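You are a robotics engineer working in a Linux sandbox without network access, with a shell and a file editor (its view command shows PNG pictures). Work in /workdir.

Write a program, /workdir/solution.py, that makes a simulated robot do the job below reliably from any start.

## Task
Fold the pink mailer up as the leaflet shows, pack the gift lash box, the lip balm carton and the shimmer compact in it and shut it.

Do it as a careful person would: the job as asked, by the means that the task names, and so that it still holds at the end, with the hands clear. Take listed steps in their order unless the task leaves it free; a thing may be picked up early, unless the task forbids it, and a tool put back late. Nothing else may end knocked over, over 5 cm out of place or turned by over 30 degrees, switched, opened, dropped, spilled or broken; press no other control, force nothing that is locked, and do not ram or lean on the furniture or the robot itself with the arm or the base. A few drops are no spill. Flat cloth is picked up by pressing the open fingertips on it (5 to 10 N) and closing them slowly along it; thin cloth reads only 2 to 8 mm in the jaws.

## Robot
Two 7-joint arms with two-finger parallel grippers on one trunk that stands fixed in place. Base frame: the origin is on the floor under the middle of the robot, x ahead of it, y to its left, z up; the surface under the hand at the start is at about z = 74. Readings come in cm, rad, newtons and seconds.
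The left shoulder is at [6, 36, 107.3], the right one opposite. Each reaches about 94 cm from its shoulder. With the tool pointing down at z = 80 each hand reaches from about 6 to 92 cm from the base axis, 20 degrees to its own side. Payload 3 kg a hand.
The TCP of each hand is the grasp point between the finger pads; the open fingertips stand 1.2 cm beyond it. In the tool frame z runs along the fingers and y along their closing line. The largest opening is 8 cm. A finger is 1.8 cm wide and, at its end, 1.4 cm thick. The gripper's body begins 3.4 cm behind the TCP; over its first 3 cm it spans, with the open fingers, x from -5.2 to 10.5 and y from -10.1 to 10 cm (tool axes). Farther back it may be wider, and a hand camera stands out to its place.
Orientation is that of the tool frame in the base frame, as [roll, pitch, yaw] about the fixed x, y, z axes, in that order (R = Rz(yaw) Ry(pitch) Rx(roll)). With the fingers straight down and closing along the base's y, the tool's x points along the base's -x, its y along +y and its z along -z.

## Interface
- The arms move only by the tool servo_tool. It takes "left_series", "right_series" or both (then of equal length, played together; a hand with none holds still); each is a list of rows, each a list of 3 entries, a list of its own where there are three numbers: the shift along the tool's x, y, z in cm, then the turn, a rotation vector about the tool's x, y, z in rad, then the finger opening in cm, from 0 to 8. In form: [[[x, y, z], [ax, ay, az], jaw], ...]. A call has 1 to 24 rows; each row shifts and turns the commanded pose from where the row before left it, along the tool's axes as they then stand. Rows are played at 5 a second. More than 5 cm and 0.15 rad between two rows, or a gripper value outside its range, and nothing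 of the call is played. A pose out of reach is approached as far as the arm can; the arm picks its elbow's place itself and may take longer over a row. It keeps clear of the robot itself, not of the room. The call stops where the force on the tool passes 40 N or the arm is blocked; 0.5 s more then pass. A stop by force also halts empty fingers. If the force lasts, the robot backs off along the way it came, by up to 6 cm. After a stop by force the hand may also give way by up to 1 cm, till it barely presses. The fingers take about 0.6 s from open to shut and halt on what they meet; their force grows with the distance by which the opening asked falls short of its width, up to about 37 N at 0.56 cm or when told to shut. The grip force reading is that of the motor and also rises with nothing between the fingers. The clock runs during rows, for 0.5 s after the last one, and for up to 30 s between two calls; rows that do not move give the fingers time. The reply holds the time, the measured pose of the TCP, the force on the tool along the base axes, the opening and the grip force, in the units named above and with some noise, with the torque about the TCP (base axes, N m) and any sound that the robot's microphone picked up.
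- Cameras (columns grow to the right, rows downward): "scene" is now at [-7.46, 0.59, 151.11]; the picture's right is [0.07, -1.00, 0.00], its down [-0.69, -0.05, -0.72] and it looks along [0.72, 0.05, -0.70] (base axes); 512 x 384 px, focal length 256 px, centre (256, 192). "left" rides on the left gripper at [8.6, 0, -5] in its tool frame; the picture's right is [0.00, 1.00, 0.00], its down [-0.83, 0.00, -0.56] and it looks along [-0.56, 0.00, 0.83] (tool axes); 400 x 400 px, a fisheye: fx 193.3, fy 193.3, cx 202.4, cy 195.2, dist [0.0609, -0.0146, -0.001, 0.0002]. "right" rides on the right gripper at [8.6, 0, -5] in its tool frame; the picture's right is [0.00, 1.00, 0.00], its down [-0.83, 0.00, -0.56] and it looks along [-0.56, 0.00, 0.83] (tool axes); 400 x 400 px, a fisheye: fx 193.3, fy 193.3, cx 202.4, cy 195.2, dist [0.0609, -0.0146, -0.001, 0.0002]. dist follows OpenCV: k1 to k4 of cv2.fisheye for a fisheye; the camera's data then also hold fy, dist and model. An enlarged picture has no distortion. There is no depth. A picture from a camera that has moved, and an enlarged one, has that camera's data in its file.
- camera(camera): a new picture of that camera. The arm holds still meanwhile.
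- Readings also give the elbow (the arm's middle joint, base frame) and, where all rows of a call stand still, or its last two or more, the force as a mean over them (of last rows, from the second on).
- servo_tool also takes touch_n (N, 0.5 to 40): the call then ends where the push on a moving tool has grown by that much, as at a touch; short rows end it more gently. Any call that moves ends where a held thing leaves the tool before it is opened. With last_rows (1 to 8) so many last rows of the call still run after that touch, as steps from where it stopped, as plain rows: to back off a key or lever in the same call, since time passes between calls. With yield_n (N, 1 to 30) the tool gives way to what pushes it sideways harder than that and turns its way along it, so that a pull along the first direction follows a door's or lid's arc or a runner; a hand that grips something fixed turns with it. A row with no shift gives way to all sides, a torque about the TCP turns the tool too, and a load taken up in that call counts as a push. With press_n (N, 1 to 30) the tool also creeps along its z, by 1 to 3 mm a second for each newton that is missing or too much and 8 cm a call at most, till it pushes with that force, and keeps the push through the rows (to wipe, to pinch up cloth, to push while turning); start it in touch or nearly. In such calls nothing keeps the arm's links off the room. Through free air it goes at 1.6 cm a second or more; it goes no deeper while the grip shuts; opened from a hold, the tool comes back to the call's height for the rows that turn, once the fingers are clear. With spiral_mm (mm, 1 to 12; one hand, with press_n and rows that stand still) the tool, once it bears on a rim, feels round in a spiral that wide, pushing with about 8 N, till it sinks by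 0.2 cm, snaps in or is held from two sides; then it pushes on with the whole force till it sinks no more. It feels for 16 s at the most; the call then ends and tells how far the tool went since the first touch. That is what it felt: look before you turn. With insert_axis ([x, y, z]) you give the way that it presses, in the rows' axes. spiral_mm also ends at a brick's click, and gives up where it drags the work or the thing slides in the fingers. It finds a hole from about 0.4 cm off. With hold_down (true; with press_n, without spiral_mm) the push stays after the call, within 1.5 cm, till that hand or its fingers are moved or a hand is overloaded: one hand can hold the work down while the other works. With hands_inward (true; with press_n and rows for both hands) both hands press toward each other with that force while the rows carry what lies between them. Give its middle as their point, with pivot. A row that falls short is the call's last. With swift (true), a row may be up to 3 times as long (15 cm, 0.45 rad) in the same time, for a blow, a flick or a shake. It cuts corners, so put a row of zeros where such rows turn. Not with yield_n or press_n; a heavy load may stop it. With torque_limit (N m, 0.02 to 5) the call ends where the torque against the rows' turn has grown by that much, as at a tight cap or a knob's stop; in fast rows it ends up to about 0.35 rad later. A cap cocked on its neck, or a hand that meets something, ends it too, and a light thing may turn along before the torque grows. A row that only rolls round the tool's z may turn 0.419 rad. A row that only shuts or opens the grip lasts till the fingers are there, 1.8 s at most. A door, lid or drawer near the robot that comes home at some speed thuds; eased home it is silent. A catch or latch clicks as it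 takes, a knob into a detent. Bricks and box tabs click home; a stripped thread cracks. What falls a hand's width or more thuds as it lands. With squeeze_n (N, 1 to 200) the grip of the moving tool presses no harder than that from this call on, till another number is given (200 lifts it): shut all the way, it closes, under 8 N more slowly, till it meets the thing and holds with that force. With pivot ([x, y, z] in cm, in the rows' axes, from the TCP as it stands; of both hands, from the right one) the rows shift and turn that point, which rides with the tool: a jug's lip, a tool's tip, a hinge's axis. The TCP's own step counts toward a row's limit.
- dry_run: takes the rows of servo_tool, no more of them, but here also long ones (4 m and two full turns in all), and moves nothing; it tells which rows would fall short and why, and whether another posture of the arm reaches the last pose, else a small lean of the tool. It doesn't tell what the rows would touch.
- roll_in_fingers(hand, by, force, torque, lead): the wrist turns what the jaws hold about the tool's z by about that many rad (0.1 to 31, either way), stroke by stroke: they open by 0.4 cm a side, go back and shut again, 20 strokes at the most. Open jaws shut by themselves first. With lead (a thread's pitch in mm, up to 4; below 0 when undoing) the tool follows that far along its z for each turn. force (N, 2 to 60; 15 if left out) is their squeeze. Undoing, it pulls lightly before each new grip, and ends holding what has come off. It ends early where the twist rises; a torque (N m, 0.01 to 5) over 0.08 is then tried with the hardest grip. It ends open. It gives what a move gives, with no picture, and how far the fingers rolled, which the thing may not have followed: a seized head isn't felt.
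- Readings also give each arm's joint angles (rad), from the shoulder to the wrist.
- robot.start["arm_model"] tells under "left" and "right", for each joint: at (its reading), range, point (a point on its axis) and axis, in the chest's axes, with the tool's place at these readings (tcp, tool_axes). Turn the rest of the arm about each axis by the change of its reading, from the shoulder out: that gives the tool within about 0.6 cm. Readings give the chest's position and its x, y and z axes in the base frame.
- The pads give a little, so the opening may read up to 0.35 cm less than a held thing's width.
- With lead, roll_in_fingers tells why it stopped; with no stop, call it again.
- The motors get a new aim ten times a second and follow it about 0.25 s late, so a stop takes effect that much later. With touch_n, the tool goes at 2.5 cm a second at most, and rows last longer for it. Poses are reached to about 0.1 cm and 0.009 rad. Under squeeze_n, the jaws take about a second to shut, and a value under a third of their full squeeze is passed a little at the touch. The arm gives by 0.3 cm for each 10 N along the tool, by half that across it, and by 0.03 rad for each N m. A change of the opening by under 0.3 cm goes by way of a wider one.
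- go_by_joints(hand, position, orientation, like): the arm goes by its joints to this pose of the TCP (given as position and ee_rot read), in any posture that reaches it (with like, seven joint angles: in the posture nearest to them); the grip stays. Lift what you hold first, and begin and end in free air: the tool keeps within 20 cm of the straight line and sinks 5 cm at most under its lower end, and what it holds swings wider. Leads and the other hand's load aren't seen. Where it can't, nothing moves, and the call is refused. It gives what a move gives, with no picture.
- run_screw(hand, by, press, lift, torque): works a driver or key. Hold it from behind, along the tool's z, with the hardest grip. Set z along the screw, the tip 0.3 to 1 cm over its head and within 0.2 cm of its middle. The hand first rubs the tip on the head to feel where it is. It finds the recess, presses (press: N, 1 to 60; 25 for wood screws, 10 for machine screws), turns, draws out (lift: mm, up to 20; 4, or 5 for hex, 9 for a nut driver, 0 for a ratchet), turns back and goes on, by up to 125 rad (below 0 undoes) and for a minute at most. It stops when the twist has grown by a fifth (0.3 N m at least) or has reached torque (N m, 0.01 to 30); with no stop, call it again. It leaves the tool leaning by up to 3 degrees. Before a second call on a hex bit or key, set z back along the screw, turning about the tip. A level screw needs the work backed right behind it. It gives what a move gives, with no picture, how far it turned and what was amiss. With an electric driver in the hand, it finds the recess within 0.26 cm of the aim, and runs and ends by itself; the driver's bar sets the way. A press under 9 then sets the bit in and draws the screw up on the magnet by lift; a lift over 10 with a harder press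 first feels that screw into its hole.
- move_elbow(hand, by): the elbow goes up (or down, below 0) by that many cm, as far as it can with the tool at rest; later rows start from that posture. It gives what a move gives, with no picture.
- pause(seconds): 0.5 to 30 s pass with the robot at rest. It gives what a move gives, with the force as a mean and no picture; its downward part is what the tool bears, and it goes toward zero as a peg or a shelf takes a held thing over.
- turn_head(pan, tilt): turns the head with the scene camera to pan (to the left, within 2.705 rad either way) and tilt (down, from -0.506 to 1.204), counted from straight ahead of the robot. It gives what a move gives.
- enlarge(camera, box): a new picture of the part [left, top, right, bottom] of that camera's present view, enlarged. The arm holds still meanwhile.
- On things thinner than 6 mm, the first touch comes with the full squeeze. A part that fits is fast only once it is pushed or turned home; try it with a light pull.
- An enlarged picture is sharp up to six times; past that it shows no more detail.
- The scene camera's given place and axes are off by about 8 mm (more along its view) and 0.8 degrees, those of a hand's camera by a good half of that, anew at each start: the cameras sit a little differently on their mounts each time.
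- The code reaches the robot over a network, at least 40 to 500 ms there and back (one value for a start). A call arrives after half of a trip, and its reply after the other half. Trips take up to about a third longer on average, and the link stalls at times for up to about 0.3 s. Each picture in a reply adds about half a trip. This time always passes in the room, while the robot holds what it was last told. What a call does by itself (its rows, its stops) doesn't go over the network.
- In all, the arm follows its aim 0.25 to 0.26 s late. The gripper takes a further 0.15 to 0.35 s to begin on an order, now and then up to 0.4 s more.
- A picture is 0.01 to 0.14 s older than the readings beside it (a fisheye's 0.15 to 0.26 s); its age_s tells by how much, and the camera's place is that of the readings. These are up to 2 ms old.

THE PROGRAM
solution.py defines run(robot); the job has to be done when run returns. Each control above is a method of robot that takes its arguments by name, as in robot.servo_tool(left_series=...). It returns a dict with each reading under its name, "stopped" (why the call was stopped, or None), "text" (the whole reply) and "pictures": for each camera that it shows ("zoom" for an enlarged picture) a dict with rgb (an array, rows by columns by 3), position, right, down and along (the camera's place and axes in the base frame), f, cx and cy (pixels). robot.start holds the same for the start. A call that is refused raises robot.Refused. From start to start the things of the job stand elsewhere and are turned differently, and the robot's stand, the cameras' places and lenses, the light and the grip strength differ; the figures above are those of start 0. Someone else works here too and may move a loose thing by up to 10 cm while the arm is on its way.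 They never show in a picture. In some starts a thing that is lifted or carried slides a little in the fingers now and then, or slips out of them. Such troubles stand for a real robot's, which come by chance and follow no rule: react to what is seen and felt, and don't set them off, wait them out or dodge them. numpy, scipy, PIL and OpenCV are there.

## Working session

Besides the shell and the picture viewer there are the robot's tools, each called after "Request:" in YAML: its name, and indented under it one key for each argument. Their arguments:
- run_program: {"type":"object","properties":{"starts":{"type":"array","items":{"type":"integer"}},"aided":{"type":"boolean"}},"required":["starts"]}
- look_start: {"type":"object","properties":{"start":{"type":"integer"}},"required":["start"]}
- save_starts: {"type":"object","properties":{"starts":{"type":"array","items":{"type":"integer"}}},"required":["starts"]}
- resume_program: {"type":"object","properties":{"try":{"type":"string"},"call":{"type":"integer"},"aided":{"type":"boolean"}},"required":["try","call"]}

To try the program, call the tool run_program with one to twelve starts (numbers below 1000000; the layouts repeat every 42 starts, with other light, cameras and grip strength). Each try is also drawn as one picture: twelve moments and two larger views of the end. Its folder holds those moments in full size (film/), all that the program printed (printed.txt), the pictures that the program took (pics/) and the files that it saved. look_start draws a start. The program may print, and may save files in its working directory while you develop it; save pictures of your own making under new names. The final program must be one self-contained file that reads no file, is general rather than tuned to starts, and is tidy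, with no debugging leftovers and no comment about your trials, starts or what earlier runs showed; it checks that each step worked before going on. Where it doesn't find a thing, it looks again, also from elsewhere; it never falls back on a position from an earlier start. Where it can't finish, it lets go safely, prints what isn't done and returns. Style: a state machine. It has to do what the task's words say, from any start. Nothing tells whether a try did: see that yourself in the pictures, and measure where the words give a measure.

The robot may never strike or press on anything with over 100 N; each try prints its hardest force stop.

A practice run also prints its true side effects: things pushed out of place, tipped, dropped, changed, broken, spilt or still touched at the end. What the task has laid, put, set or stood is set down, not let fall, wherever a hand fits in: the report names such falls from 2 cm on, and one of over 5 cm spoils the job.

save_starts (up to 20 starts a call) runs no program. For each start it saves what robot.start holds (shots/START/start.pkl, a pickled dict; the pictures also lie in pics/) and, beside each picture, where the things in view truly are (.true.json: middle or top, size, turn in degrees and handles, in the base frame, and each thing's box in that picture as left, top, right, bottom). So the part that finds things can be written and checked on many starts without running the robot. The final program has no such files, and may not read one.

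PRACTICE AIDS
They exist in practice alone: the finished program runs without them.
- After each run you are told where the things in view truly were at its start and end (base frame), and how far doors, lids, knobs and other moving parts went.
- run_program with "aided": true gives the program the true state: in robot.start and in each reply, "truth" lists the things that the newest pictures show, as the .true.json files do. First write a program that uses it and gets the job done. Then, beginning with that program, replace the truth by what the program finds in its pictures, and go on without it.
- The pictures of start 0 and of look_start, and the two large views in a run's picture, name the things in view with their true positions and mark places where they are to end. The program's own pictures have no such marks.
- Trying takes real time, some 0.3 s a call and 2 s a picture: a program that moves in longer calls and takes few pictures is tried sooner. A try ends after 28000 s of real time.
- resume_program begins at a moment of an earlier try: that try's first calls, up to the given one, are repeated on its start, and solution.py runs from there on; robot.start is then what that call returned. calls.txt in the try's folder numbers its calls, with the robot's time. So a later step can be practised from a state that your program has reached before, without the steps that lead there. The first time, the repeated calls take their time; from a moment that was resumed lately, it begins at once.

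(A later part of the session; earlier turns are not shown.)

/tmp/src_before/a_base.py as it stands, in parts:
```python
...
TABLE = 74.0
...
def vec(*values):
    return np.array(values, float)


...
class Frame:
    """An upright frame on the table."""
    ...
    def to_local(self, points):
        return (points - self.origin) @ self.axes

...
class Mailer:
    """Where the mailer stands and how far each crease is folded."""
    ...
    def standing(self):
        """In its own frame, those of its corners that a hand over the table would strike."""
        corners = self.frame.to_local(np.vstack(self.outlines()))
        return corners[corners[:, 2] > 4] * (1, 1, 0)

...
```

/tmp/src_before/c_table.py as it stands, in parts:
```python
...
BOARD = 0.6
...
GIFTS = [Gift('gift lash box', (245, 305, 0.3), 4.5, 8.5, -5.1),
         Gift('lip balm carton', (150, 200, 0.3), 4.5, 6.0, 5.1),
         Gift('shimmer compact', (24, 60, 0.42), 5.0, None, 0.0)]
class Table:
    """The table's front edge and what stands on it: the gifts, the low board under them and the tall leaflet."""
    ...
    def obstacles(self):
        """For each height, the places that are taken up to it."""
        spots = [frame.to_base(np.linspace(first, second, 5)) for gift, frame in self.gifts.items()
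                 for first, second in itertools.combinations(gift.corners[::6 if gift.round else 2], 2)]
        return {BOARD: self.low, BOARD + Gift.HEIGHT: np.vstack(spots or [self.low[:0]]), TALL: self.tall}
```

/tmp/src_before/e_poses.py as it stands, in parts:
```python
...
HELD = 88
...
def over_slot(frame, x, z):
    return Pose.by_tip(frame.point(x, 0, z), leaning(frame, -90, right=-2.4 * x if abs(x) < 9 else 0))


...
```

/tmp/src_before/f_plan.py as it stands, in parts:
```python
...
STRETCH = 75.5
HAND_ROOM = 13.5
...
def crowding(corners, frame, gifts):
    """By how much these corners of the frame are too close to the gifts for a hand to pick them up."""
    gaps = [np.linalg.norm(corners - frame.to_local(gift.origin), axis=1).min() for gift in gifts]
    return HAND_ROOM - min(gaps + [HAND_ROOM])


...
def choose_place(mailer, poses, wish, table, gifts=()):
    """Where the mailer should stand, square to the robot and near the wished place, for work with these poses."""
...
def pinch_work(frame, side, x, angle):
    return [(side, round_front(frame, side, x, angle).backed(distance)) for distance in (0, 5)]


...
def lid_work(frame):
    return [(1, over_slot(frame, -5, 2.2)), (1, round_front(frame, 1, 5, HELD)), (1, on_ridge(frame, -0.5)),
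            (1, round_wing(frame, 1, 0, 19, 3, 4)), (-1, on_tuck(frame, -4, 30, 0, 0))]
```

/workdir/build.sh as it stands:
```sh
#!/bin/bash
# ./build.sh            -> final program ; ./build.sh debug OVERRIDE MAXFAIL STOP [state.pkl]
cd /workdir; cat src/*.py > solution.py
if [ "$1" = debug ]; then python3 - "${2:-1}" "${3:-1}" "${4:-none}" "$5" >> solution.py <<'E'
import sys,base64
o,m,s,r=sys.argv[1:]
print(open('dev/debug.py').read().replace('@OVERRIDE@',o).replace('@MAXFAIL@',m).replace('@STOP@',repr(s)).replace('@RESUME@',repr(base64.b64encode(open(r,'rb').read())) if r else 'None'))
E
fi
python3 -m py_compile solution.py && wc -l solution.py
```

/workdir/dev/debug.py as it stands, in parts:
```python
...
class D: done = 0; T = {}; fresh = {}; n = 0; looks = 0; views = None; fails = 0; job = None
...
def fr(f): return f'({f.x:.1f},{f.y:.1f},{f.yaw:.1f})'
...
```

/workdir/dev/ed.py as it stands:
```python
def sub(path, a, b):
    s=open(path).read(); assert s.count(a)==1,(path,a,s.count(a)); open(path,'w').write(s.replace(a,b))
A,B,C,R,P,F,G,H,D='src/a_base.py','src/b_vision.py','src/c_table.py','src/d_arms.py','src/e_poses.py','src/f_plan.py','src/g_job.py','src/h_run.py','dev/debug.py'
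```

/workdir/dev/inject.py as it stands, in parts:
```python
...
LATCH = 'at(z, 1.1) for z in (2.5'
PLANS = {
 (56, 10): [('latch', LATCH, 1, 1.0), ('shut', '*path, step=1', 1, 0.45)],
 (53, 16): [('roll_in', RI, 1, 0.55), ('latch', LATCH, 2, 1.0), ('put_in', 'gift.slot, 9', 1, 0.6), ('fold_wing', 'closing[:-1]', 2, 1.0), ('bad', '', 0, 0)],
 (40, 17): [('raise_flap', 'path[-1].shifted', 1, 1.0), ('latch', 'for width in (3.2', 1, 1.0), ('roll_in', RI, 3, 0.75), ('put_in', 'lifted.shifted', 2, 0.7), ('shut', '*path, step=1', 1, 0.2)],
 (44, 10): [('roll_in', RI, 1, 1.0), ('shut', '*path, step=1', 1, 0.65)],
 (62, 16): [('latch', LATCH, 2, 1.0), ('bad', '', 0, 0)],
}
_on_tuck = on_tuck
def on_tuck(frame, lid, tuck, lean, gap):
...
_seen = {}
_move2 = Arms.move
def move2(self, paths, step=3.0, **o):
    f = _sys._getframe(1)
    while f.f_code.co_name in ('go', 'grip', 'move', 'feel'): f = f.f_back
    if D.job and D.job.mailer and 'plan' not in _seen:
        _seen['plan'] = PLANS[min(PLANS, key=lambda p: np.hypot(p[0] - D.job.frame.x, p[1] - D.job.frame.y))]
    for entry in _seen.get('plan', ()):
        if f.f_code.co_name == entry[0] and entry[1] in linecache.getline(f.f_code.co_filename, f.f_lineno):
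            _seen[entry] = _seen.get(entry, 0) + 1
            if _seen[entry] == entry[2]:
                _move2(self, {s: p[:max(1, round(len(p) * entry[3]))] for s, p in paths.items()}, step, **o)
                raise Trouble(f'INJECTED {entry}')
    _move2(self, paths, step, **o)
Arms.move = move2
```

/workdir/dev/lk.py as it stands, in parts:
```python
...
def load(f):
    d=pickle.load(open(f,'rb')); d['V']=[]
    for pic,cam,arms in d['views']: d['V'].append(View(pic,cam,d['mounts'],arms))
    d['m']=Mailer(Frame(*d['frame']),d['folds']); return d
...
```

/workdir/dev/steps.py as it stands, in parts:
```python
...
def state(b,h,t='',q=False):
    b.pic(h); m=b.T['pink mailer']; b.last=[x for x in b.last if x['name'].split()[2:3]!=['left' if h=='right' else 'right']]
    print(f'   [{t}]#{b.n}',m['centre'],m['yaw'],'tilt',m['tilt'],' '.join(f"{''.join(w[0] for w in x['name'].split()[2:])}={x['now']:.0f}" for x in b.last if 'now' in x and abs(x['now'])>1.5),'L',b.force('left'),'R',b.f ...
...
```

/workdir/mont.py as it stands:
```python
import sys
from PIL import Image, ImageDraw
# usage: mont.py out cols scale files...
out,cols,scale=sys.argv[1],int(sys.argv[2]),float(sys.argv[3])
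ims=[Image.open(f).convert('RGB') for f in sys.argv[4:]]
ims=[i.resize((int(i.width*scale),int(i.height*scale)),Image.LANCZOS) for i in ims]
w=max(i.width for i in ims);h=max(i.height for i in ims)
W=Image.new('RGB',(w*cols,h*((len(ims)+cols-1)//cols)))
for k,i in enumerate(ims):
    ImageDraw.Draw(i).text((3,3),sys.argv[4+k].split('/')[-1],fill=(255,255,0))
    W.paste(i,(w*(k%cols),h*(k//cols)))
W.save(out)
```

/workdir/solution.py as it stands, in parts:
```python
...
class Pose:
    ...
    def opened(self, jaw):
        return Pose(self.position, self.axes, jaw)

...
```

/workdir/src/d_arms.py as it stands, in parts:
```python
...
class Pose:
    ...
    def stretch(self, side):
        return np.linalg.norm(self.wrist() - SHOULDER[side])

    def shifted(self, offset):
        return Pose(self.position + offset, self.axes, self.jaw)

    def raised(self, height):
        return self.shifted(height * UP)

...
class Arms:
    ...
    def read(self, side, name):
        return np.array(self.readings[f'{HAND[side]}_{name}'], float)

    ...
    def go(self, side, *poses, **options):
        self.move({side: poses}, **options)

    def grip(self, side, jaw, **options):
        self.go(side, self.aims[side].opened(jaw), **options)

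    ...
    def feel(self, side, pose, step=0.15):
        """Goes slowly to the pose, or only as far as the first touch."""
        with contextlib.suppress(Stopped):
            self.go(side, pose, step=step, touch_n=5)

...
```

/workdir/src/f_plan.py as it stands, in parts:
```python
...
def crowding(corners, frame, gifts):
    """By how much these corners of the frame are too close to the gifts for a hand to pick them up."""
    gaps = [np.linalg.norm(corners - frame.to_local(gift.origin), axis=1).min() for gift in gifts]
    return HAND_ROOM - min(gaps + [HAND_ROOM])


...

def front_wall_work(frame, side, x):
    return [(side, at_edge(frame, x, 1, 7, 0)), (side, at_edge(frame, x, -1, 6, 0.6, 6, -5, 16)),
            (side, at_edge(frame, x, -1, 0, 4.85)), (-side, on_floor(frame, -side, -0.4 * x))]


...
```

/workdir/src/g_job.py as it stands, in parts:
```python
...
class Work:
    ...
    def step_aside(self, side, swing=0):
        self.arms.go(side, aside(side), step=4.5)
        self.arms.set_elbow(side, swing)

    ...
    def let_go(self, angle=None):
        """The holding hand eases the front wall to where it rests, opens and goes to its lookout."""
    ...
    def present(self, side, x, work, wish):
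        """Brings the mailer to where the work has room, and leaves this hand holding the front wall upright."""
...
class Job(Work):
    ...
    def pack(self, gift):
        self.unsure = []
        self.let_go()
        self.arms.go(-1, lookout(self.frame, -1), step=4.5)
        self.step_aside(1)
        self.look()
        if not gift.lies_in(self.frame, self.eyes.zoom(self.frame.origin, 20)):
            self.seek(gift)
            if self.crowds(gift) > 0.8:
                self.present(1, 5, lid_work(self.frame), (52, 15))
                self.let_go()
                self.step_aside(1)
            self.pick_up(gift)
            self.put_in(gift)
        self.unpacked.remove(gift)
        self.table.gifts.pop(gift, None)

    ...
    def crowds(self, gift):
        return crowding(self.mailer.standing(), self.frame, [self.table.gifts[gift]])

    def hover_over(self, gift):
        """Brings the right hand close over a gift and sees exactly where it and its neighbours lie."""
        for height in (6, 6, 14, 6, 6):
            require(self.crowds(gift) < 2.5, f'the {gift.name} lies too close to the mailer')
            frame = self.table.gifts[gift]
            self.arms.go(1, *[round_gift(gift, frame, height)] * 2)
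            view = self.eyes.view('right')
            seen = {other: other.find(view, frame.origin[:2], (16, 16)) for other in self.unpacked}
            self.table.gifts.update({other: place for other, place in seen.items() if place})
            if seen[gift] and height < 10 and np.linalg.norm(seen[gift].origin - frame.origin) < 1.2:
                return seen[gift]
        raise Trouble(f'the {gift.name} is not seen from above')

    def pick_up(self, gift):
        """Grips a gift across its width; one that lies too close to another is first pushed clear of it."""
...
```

View /tmp/m.png

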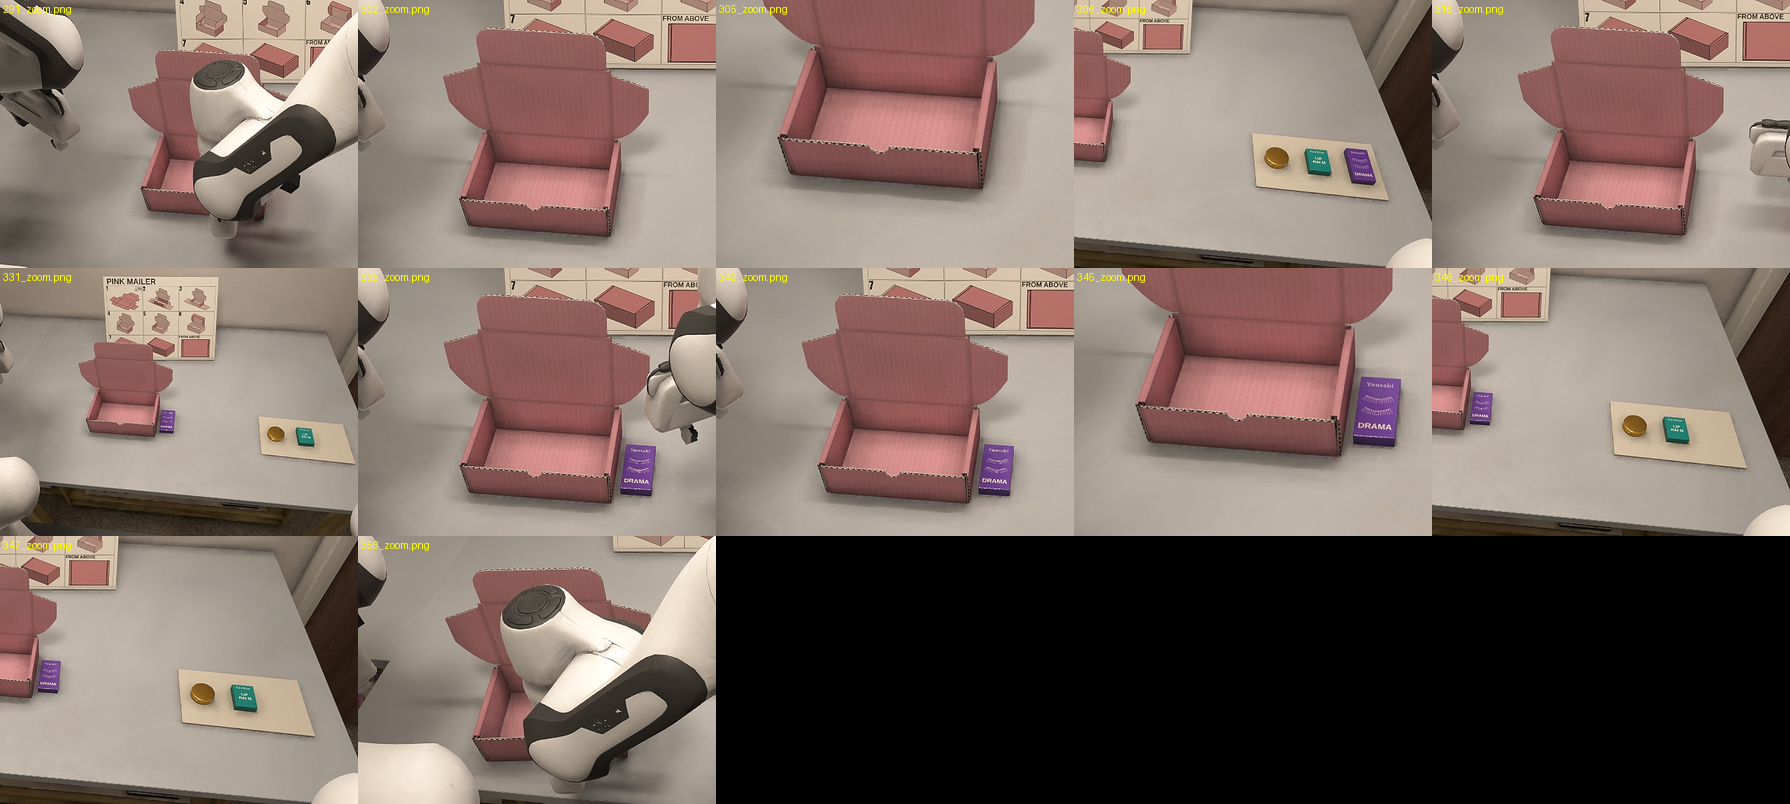

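```bash
cd /workdir/runs/068_start91/pics; python3 /workdir/mont.py /tmp/m.png 5 0.7 $(ls *zoom.png | awk -F_ '$1>350 && $1<425') $(ls *right.png | awk -F_ '$1>350 && $1<372'); ls *right.png | awk -F_ '$1>350 && $1<372'
```

```text
357_right.png
367_right.png
```

View /tmp/m.png

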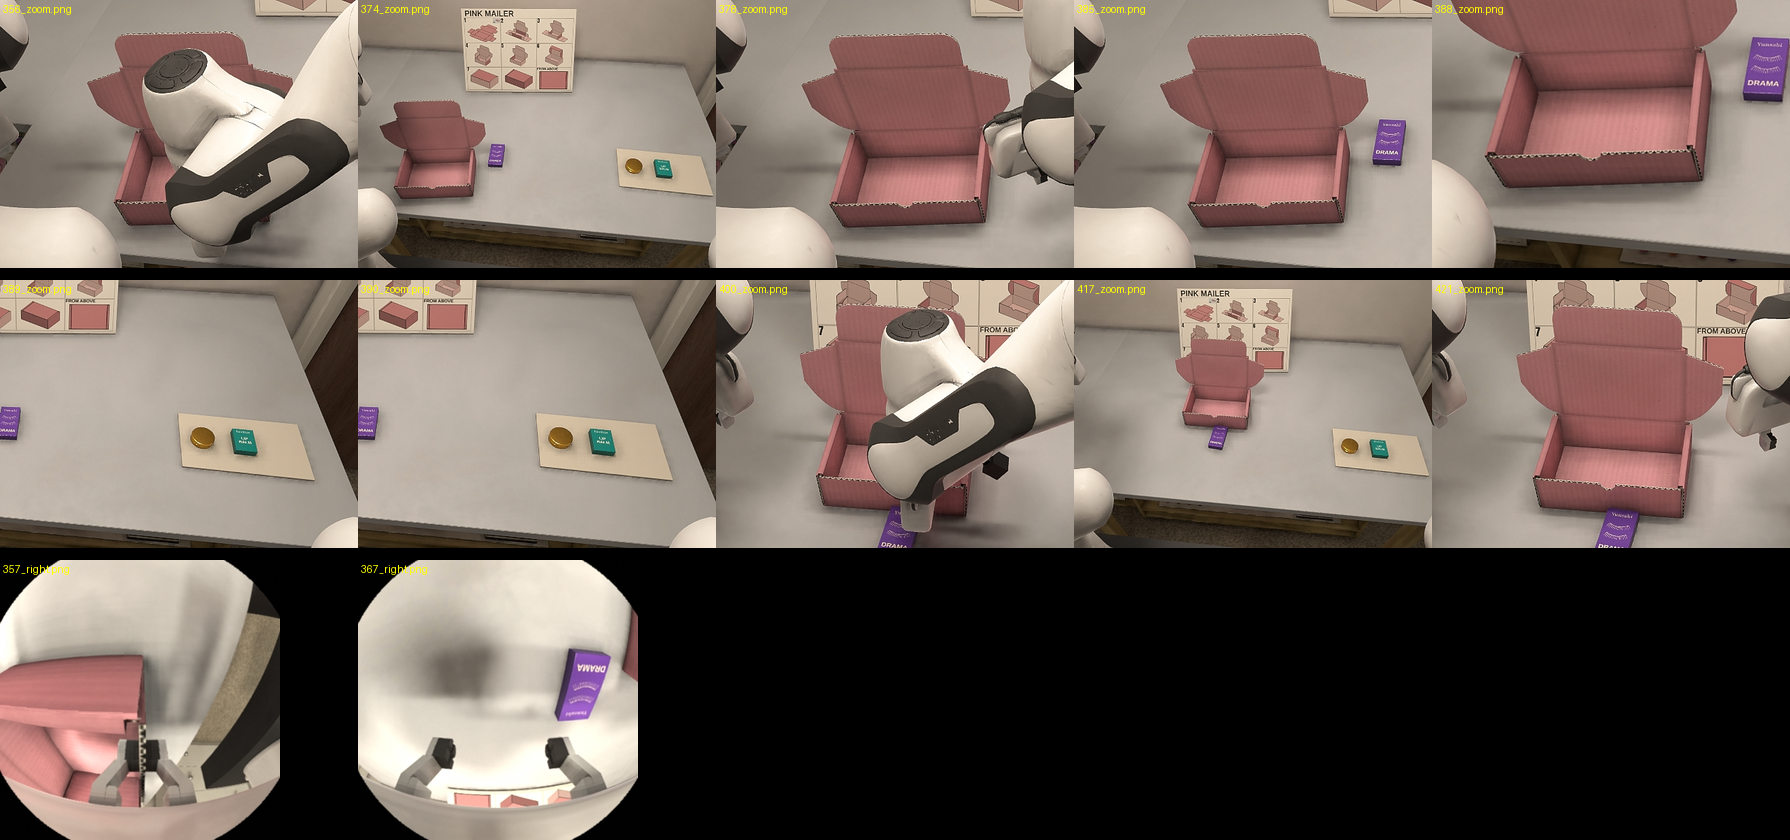

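```bash
cd /workdir; cat > /tmp/e.py <<'EOF'
exec(open('dev/ed.py').read())
sub(F,'''    """By how much these corners of the frame are too close to the gifts for a hand to pick them up."""
    gaps = [np.linalg.norm(corners - frame.to_local(gift.origin), axis=1).min() for gift in gifts]
    return HAND_ROOM - min(gaps + [HAND_ROOM])
''','''    """By how much these corners of the frame are too close for a hand to take the gifts away to the right."""
    offsets = [frame.to_local(gift.origin) - corners for gift in gifts]
    gaps = [np.hypot(np.maximum(offset[:, 0], 0), offset[:, 1]).min() for offset in offsets]
    return HAND_ROOM - min(gaps + [HAND_ROOM])
''')
sub(F,'''def front_wall_work(''','''def free_spot(table):
    """A place on the bare table, to the right of where the mailer is packed, with room for a gift."""
    taken = np.vstack(list(table.obstacles().values()))
    return min((vec(x, y, TABLE) for x in np.arange(max(42, table.edge + 8), 66, 2) for y in range(-40, 5, 2)),
               key=lambda spot: abs(spot[1] + 12) + 0.1 * abs(spot[0] - 52)
               + 10 * max(7 - np.linalg.norm(taken - spot, axis=1).min(), 0))


def front_wall_work(''')
sub(G,'''            if self.crowds(gift) > 0.8:
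                self.present(1, 5, lid_work(self.frame), (52, 15))
                self.let_go()
                self.step_aside(1)
            self.pick_up(gift)
''','''            if self.crowds(gift) > 0.8 or over_slot(self.frame, gift.slot, 2.2).stretch(1) > STRETCH + 2.5:
                self.make_room(gift)
            self.pick_up(gift)
''')
sub(G,'''    def hover_over(self, gift):''','''    def make_room(self, gift):
        """Stands the mailer clear of a gift; where that is beyond the right hand's reach, the gift is moved too."""
        if self.table.gifts[gift].y > 4:
            self.shift_mailer(pinch_work(self.frame, -1, -6, HELD))
            self.pick_up(gift)
            self.set_aside(gift)
        self.shift_mailer(lid_work(self.frame))

    def shift_mailer(self, work):
        self.present(-1, -6, work, (52, 15))
        self.let_go()
        self.step_aside(1)

    def set_aside(self, gift):
        arms, frame, spot = self.arms, self.table.gifts[gift], free_spot(self.table)
        down = arms.aims[1].shifted(spot - frame.origin)
        arms.go(1, arms.aims[1].raised(3), down.raised(3), down.raised(0.8))
        arms.feel(1, down.raised(-BOARD - 0.2))
        arms.grip(1, gift.width + 2.4)
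        arms.go(1, arms.aims[1].raised(14))
        self.table.gifts[gift] = Frame(*spot[:2], frame.yaw)
        self.step_aside(1)

    def hover_over(self, gift):''')
EOF
python3 /tmp/e.py; cat > /tmp/a.py <<'EOF'
exec(open('dev/lk.py').read())
for r in sorted(glob.glob('runs/064_*')+glob.glob('runs/067_*')):
    fs=sorted(glob.glob(r+'/state*.pkl'),key=lambda f:int(re.findall(r'state(\d+)',f)[0]))
    S=[s for s in (pickle.load(open(f,'rb')) for f in fs) if s and len(s['latched'])==2 and len(s['unpacked'])==3]
    if not S: continue
    s=S[0]; t=Table.__new__(Table); t.edge,t.low,t.tall=s['edge'],s['low'],s['tall']; t.gifts={GIFTS[i]:Frame(*f) for i,f in s['gifts'].items()}
    m=Mailer(Frame(*s['frame']),s['folds']); fr=lambda f:f'({f.x:.0f},{f.y:.0f},{f.yaw:.0f})'; out=r[5:]+' '+fr(m.frame)+f' s{over_slot(m.frame,-5.1,2.2).stretch(1):.0f}'
    for y in (3.9,8,16):
        t.gifts[GIFTS[0]]=Frame(51,y,-90)
        if y>4:
            g=choose_place(m,pinch_work(m.frame,-1,-6,HELD),(52,15),t,t.gifts.values()); sp=free_spot(t)
            out+=f' | {fr(g)} c{crowding(m.standing(),g,[t.gifts[GIFTS[0]]]):.1f} spot{sp[:2].round()}'; t.gifts[GIFTS[0]]=Frame(*sp[:2],-90)
        g=choose_place(m,lid_work(m.frame),(52,15),t,t.gifts.values())
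        out+=f' >{fr(g)} c{crowding(m.standing(),g,[t.gifts[GIFTS[0]]]):.1f} s{over_slot(g,-5.1,2.2).stretch(1):.0f}'
    print(out)
EOF
python3 /tmp/a.py
```

```text
064_start44 (52,22,-89) s75 >(50,26,-82) c1.6 s77 | (53,32,-90) c0.0 spot[ 52. -12.] >(52,22,-89) c0.0 s75 | (53,40,-90) c0.0 spot[ 52. -12.] >(52,22,-89) c0.0 s75
064_start45 (53,22,-89) s75 >(50,26,-82) c1.6 s77 | (53,32,-90) c0.0 spot[ 50. -12.] >(53,22,-89) c0.0 s75 | (53,40,-90) c0.0 spot[ 50. -12.] >(53,22,-89) c0.0 s75
064_start60 (53,22,-89) s75 >(50,26,-82) c1.6 s77 | (53,32,-90) c0.1 spot[ 52. -12.] >(53,22,-89) c0.0 s75 | (53,40,-90) c0.1 spot[ 52. -12.] >(53,22,-89) c0.0 s75
064_start62 (53,20,-88) s74 >(50,26,-82) c1.6 s77 | (53,32,-90) c0.1 spot[ 60. -12.] >(53,20,-88) c0.0 s74 | (53,40,-90) c0.1 spot[ 60. -12.] >(53,20,-88) c0.0 s74
064_start63 (53,22,-90) s75 >(50,26,-82) c1.6 s77 | (53,32,-90) c0.1 spot[ 52. -12.] >(53,22,-90) c0.0 s75 | (53,40,-90) c0.1 spot[ 52. -12.] >(53,22,-90) c0.0 s75
064_start66 (52,22,-90) s75 >(50,26,-82) c1.6 s77 | (53,32,-90) c0.1 spot[ 60. -12.] >(52,22,-90) c0.0 s75 | (53,40,-90) c0.1 spot[ 60. -12.] >(52,22,-90) c0.0 s75
064_start67 (52,15,-89) s70 >(50,26,-82) c1.6 s77 | (53,32,-90) c0.1 spot[46. -8.] >(52,16,-90) c0.0 s70 | (53,40,-90) c0.1 spot[46. -8.] >(52,16,-90) c0.0 s70
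064_start69 (52,22,-89) s75 >(50,26,-82) c1.6 s77 | (53,32,-90) c0.0 spot[ 52. -12.] >(52,22,-89) c0.0 s75 | (53,40,-90) c0.0 spot[ 52. -12.] >(52,22,-89) c0.0 s75
064_start70 (51,22,-91) s75 >(50,26,-82) c1.6 s77 | (53,32,-90) c0.4 spot[ 52. -12.] >(51,22,-91) c0.0 s75 | (54,39,-90) c0.6 spot[ 52. -12.] >(51,22,-91) c0.0 s75
064_start71 (52,22,-90) s75 >(50,26,-82) c1.6 s77 | (53,32,-90) c0.1 spot[ 52. -12.] >(52,22,-90) c0.0 s75 | (53,40,-90) c0.1 spot[ 52. -12.] >(52,22,-90) c0.0 s75
067_start100 (52,15,-89) s70 >(50,26,-82) c1.6 s77 | (53,32,-90) c0.3 spot[ 64. -12.] >(52,15,-89) c0.7 s70 | (54,39,-90) c0.6 spot[ 64. -12.] >(52,15,-89) c0.7 s70
067_start109 (52,15,-90) s70 >(50,26,-82) c1.6 s77 | (53,32,-90) c0.3 spot[46. -8.] >(52,16,-90) c0.0 s70 | (54,39,-90) c0.6 spot[46. -8.] >(52,16,-90) c0.0 s70
067_start127 (52,15,-90) s70 >(50,26,-82) c1.6 s77 | (53,32,-90) c0.0 spot[ 42. -12.] >(52,15,-90) c0.0 s70 | (53,40,-90) c0.0 spot[ 42. -12.] >(52,15,-90) c0.0 s70
067_start171 (52,15,-90) s70 >(50,26,-82) c1.6 s77 | (53,32,-90) c0.2 spot[ 50. -12.] >(52,15,-90) c0.0 s70 | (53,40,-90) c0.2 spot[ 50. -12.] >(52,15,-90) c0.0 s70
067_start89 (52,15,-90) s70 >(50,26,-82) c1.6 s77 | (53,32,-90) c0.1 spot[ 52. -12.] >(52,15,-90) c0.0 s70 | (53,40,-90) c0.1 spot[ 52. -12.] >(52,15,-90) c0.0 s70
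```

```bash
cd /workdir; sed -i 's/if self.table.gifts\[gift\].y > 4:/if self.table.gifts[gift].y > 1.5:/' src/g_job.py; python3 - <<'EOF'
import re
s=open('dev/inject.py').read()
a=s.index('PLANS = {'); b=s.index('_on_tuck = on_tuck')
s=s[:a]+'''PLANS = {
 (51.7, 6.2): [], (53.1, 27.4): [], (53.1, 19.6): [],
 (56, 10): [('latch', LATCH, 1, 1.0), ('shut', '*path, step=1', 1, 0.45), ('drop', 'gift.slot, 9', 3, 13.0)],
 (53, 16): [('latch', LATCH, 2, 1.0), ('bad', '', 0, 0), ('drop', 'gift.slot, 9', 1, 11.0)],
 (44, 10): [('drop', 'gift.slot, 9', 1, 1.0), ('drop', 'gift.slot, 9', 3, 9.0)],
 (62, 16): [('drop', 'gift.slot, 9', 1, 8.5)],
}
'''+s[b:]
s=s.replace('''    for entry in _seen.get('plan', ()):
''','''    for entry in _seen.get('plan', ()):
        if entry[0] == 'drop' and f.f_code.co_name == 'put_in' and entry[1] in linecache.getline(f.f_code.co_filename, f.f_lineno):
            _seen[entry] = _seen.get(entry, 0) + 1
            if _seen[entry] == entry[2]:
                p = over_slot(D.job.frame, entry[3], 9); print('INJECTED', entry); _seen['busy'] = 1
                _move2(self, {1: [*paths[1][:3], p, p.opened(6.5), p.opened(6.5), p.opened(6.5), p.opened(6.5)]}, step)
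                _move2(self, {1: [p] * 6 + list(paths[1][3:])}, step); return
''')
open('dev/inject.py','w').write(s)
EOF
./build.sh debug 0 14 none; cat dev/inject.py >> solution.py; python3 -m py_compile solution.py
```

```text
1993 solution.py
```

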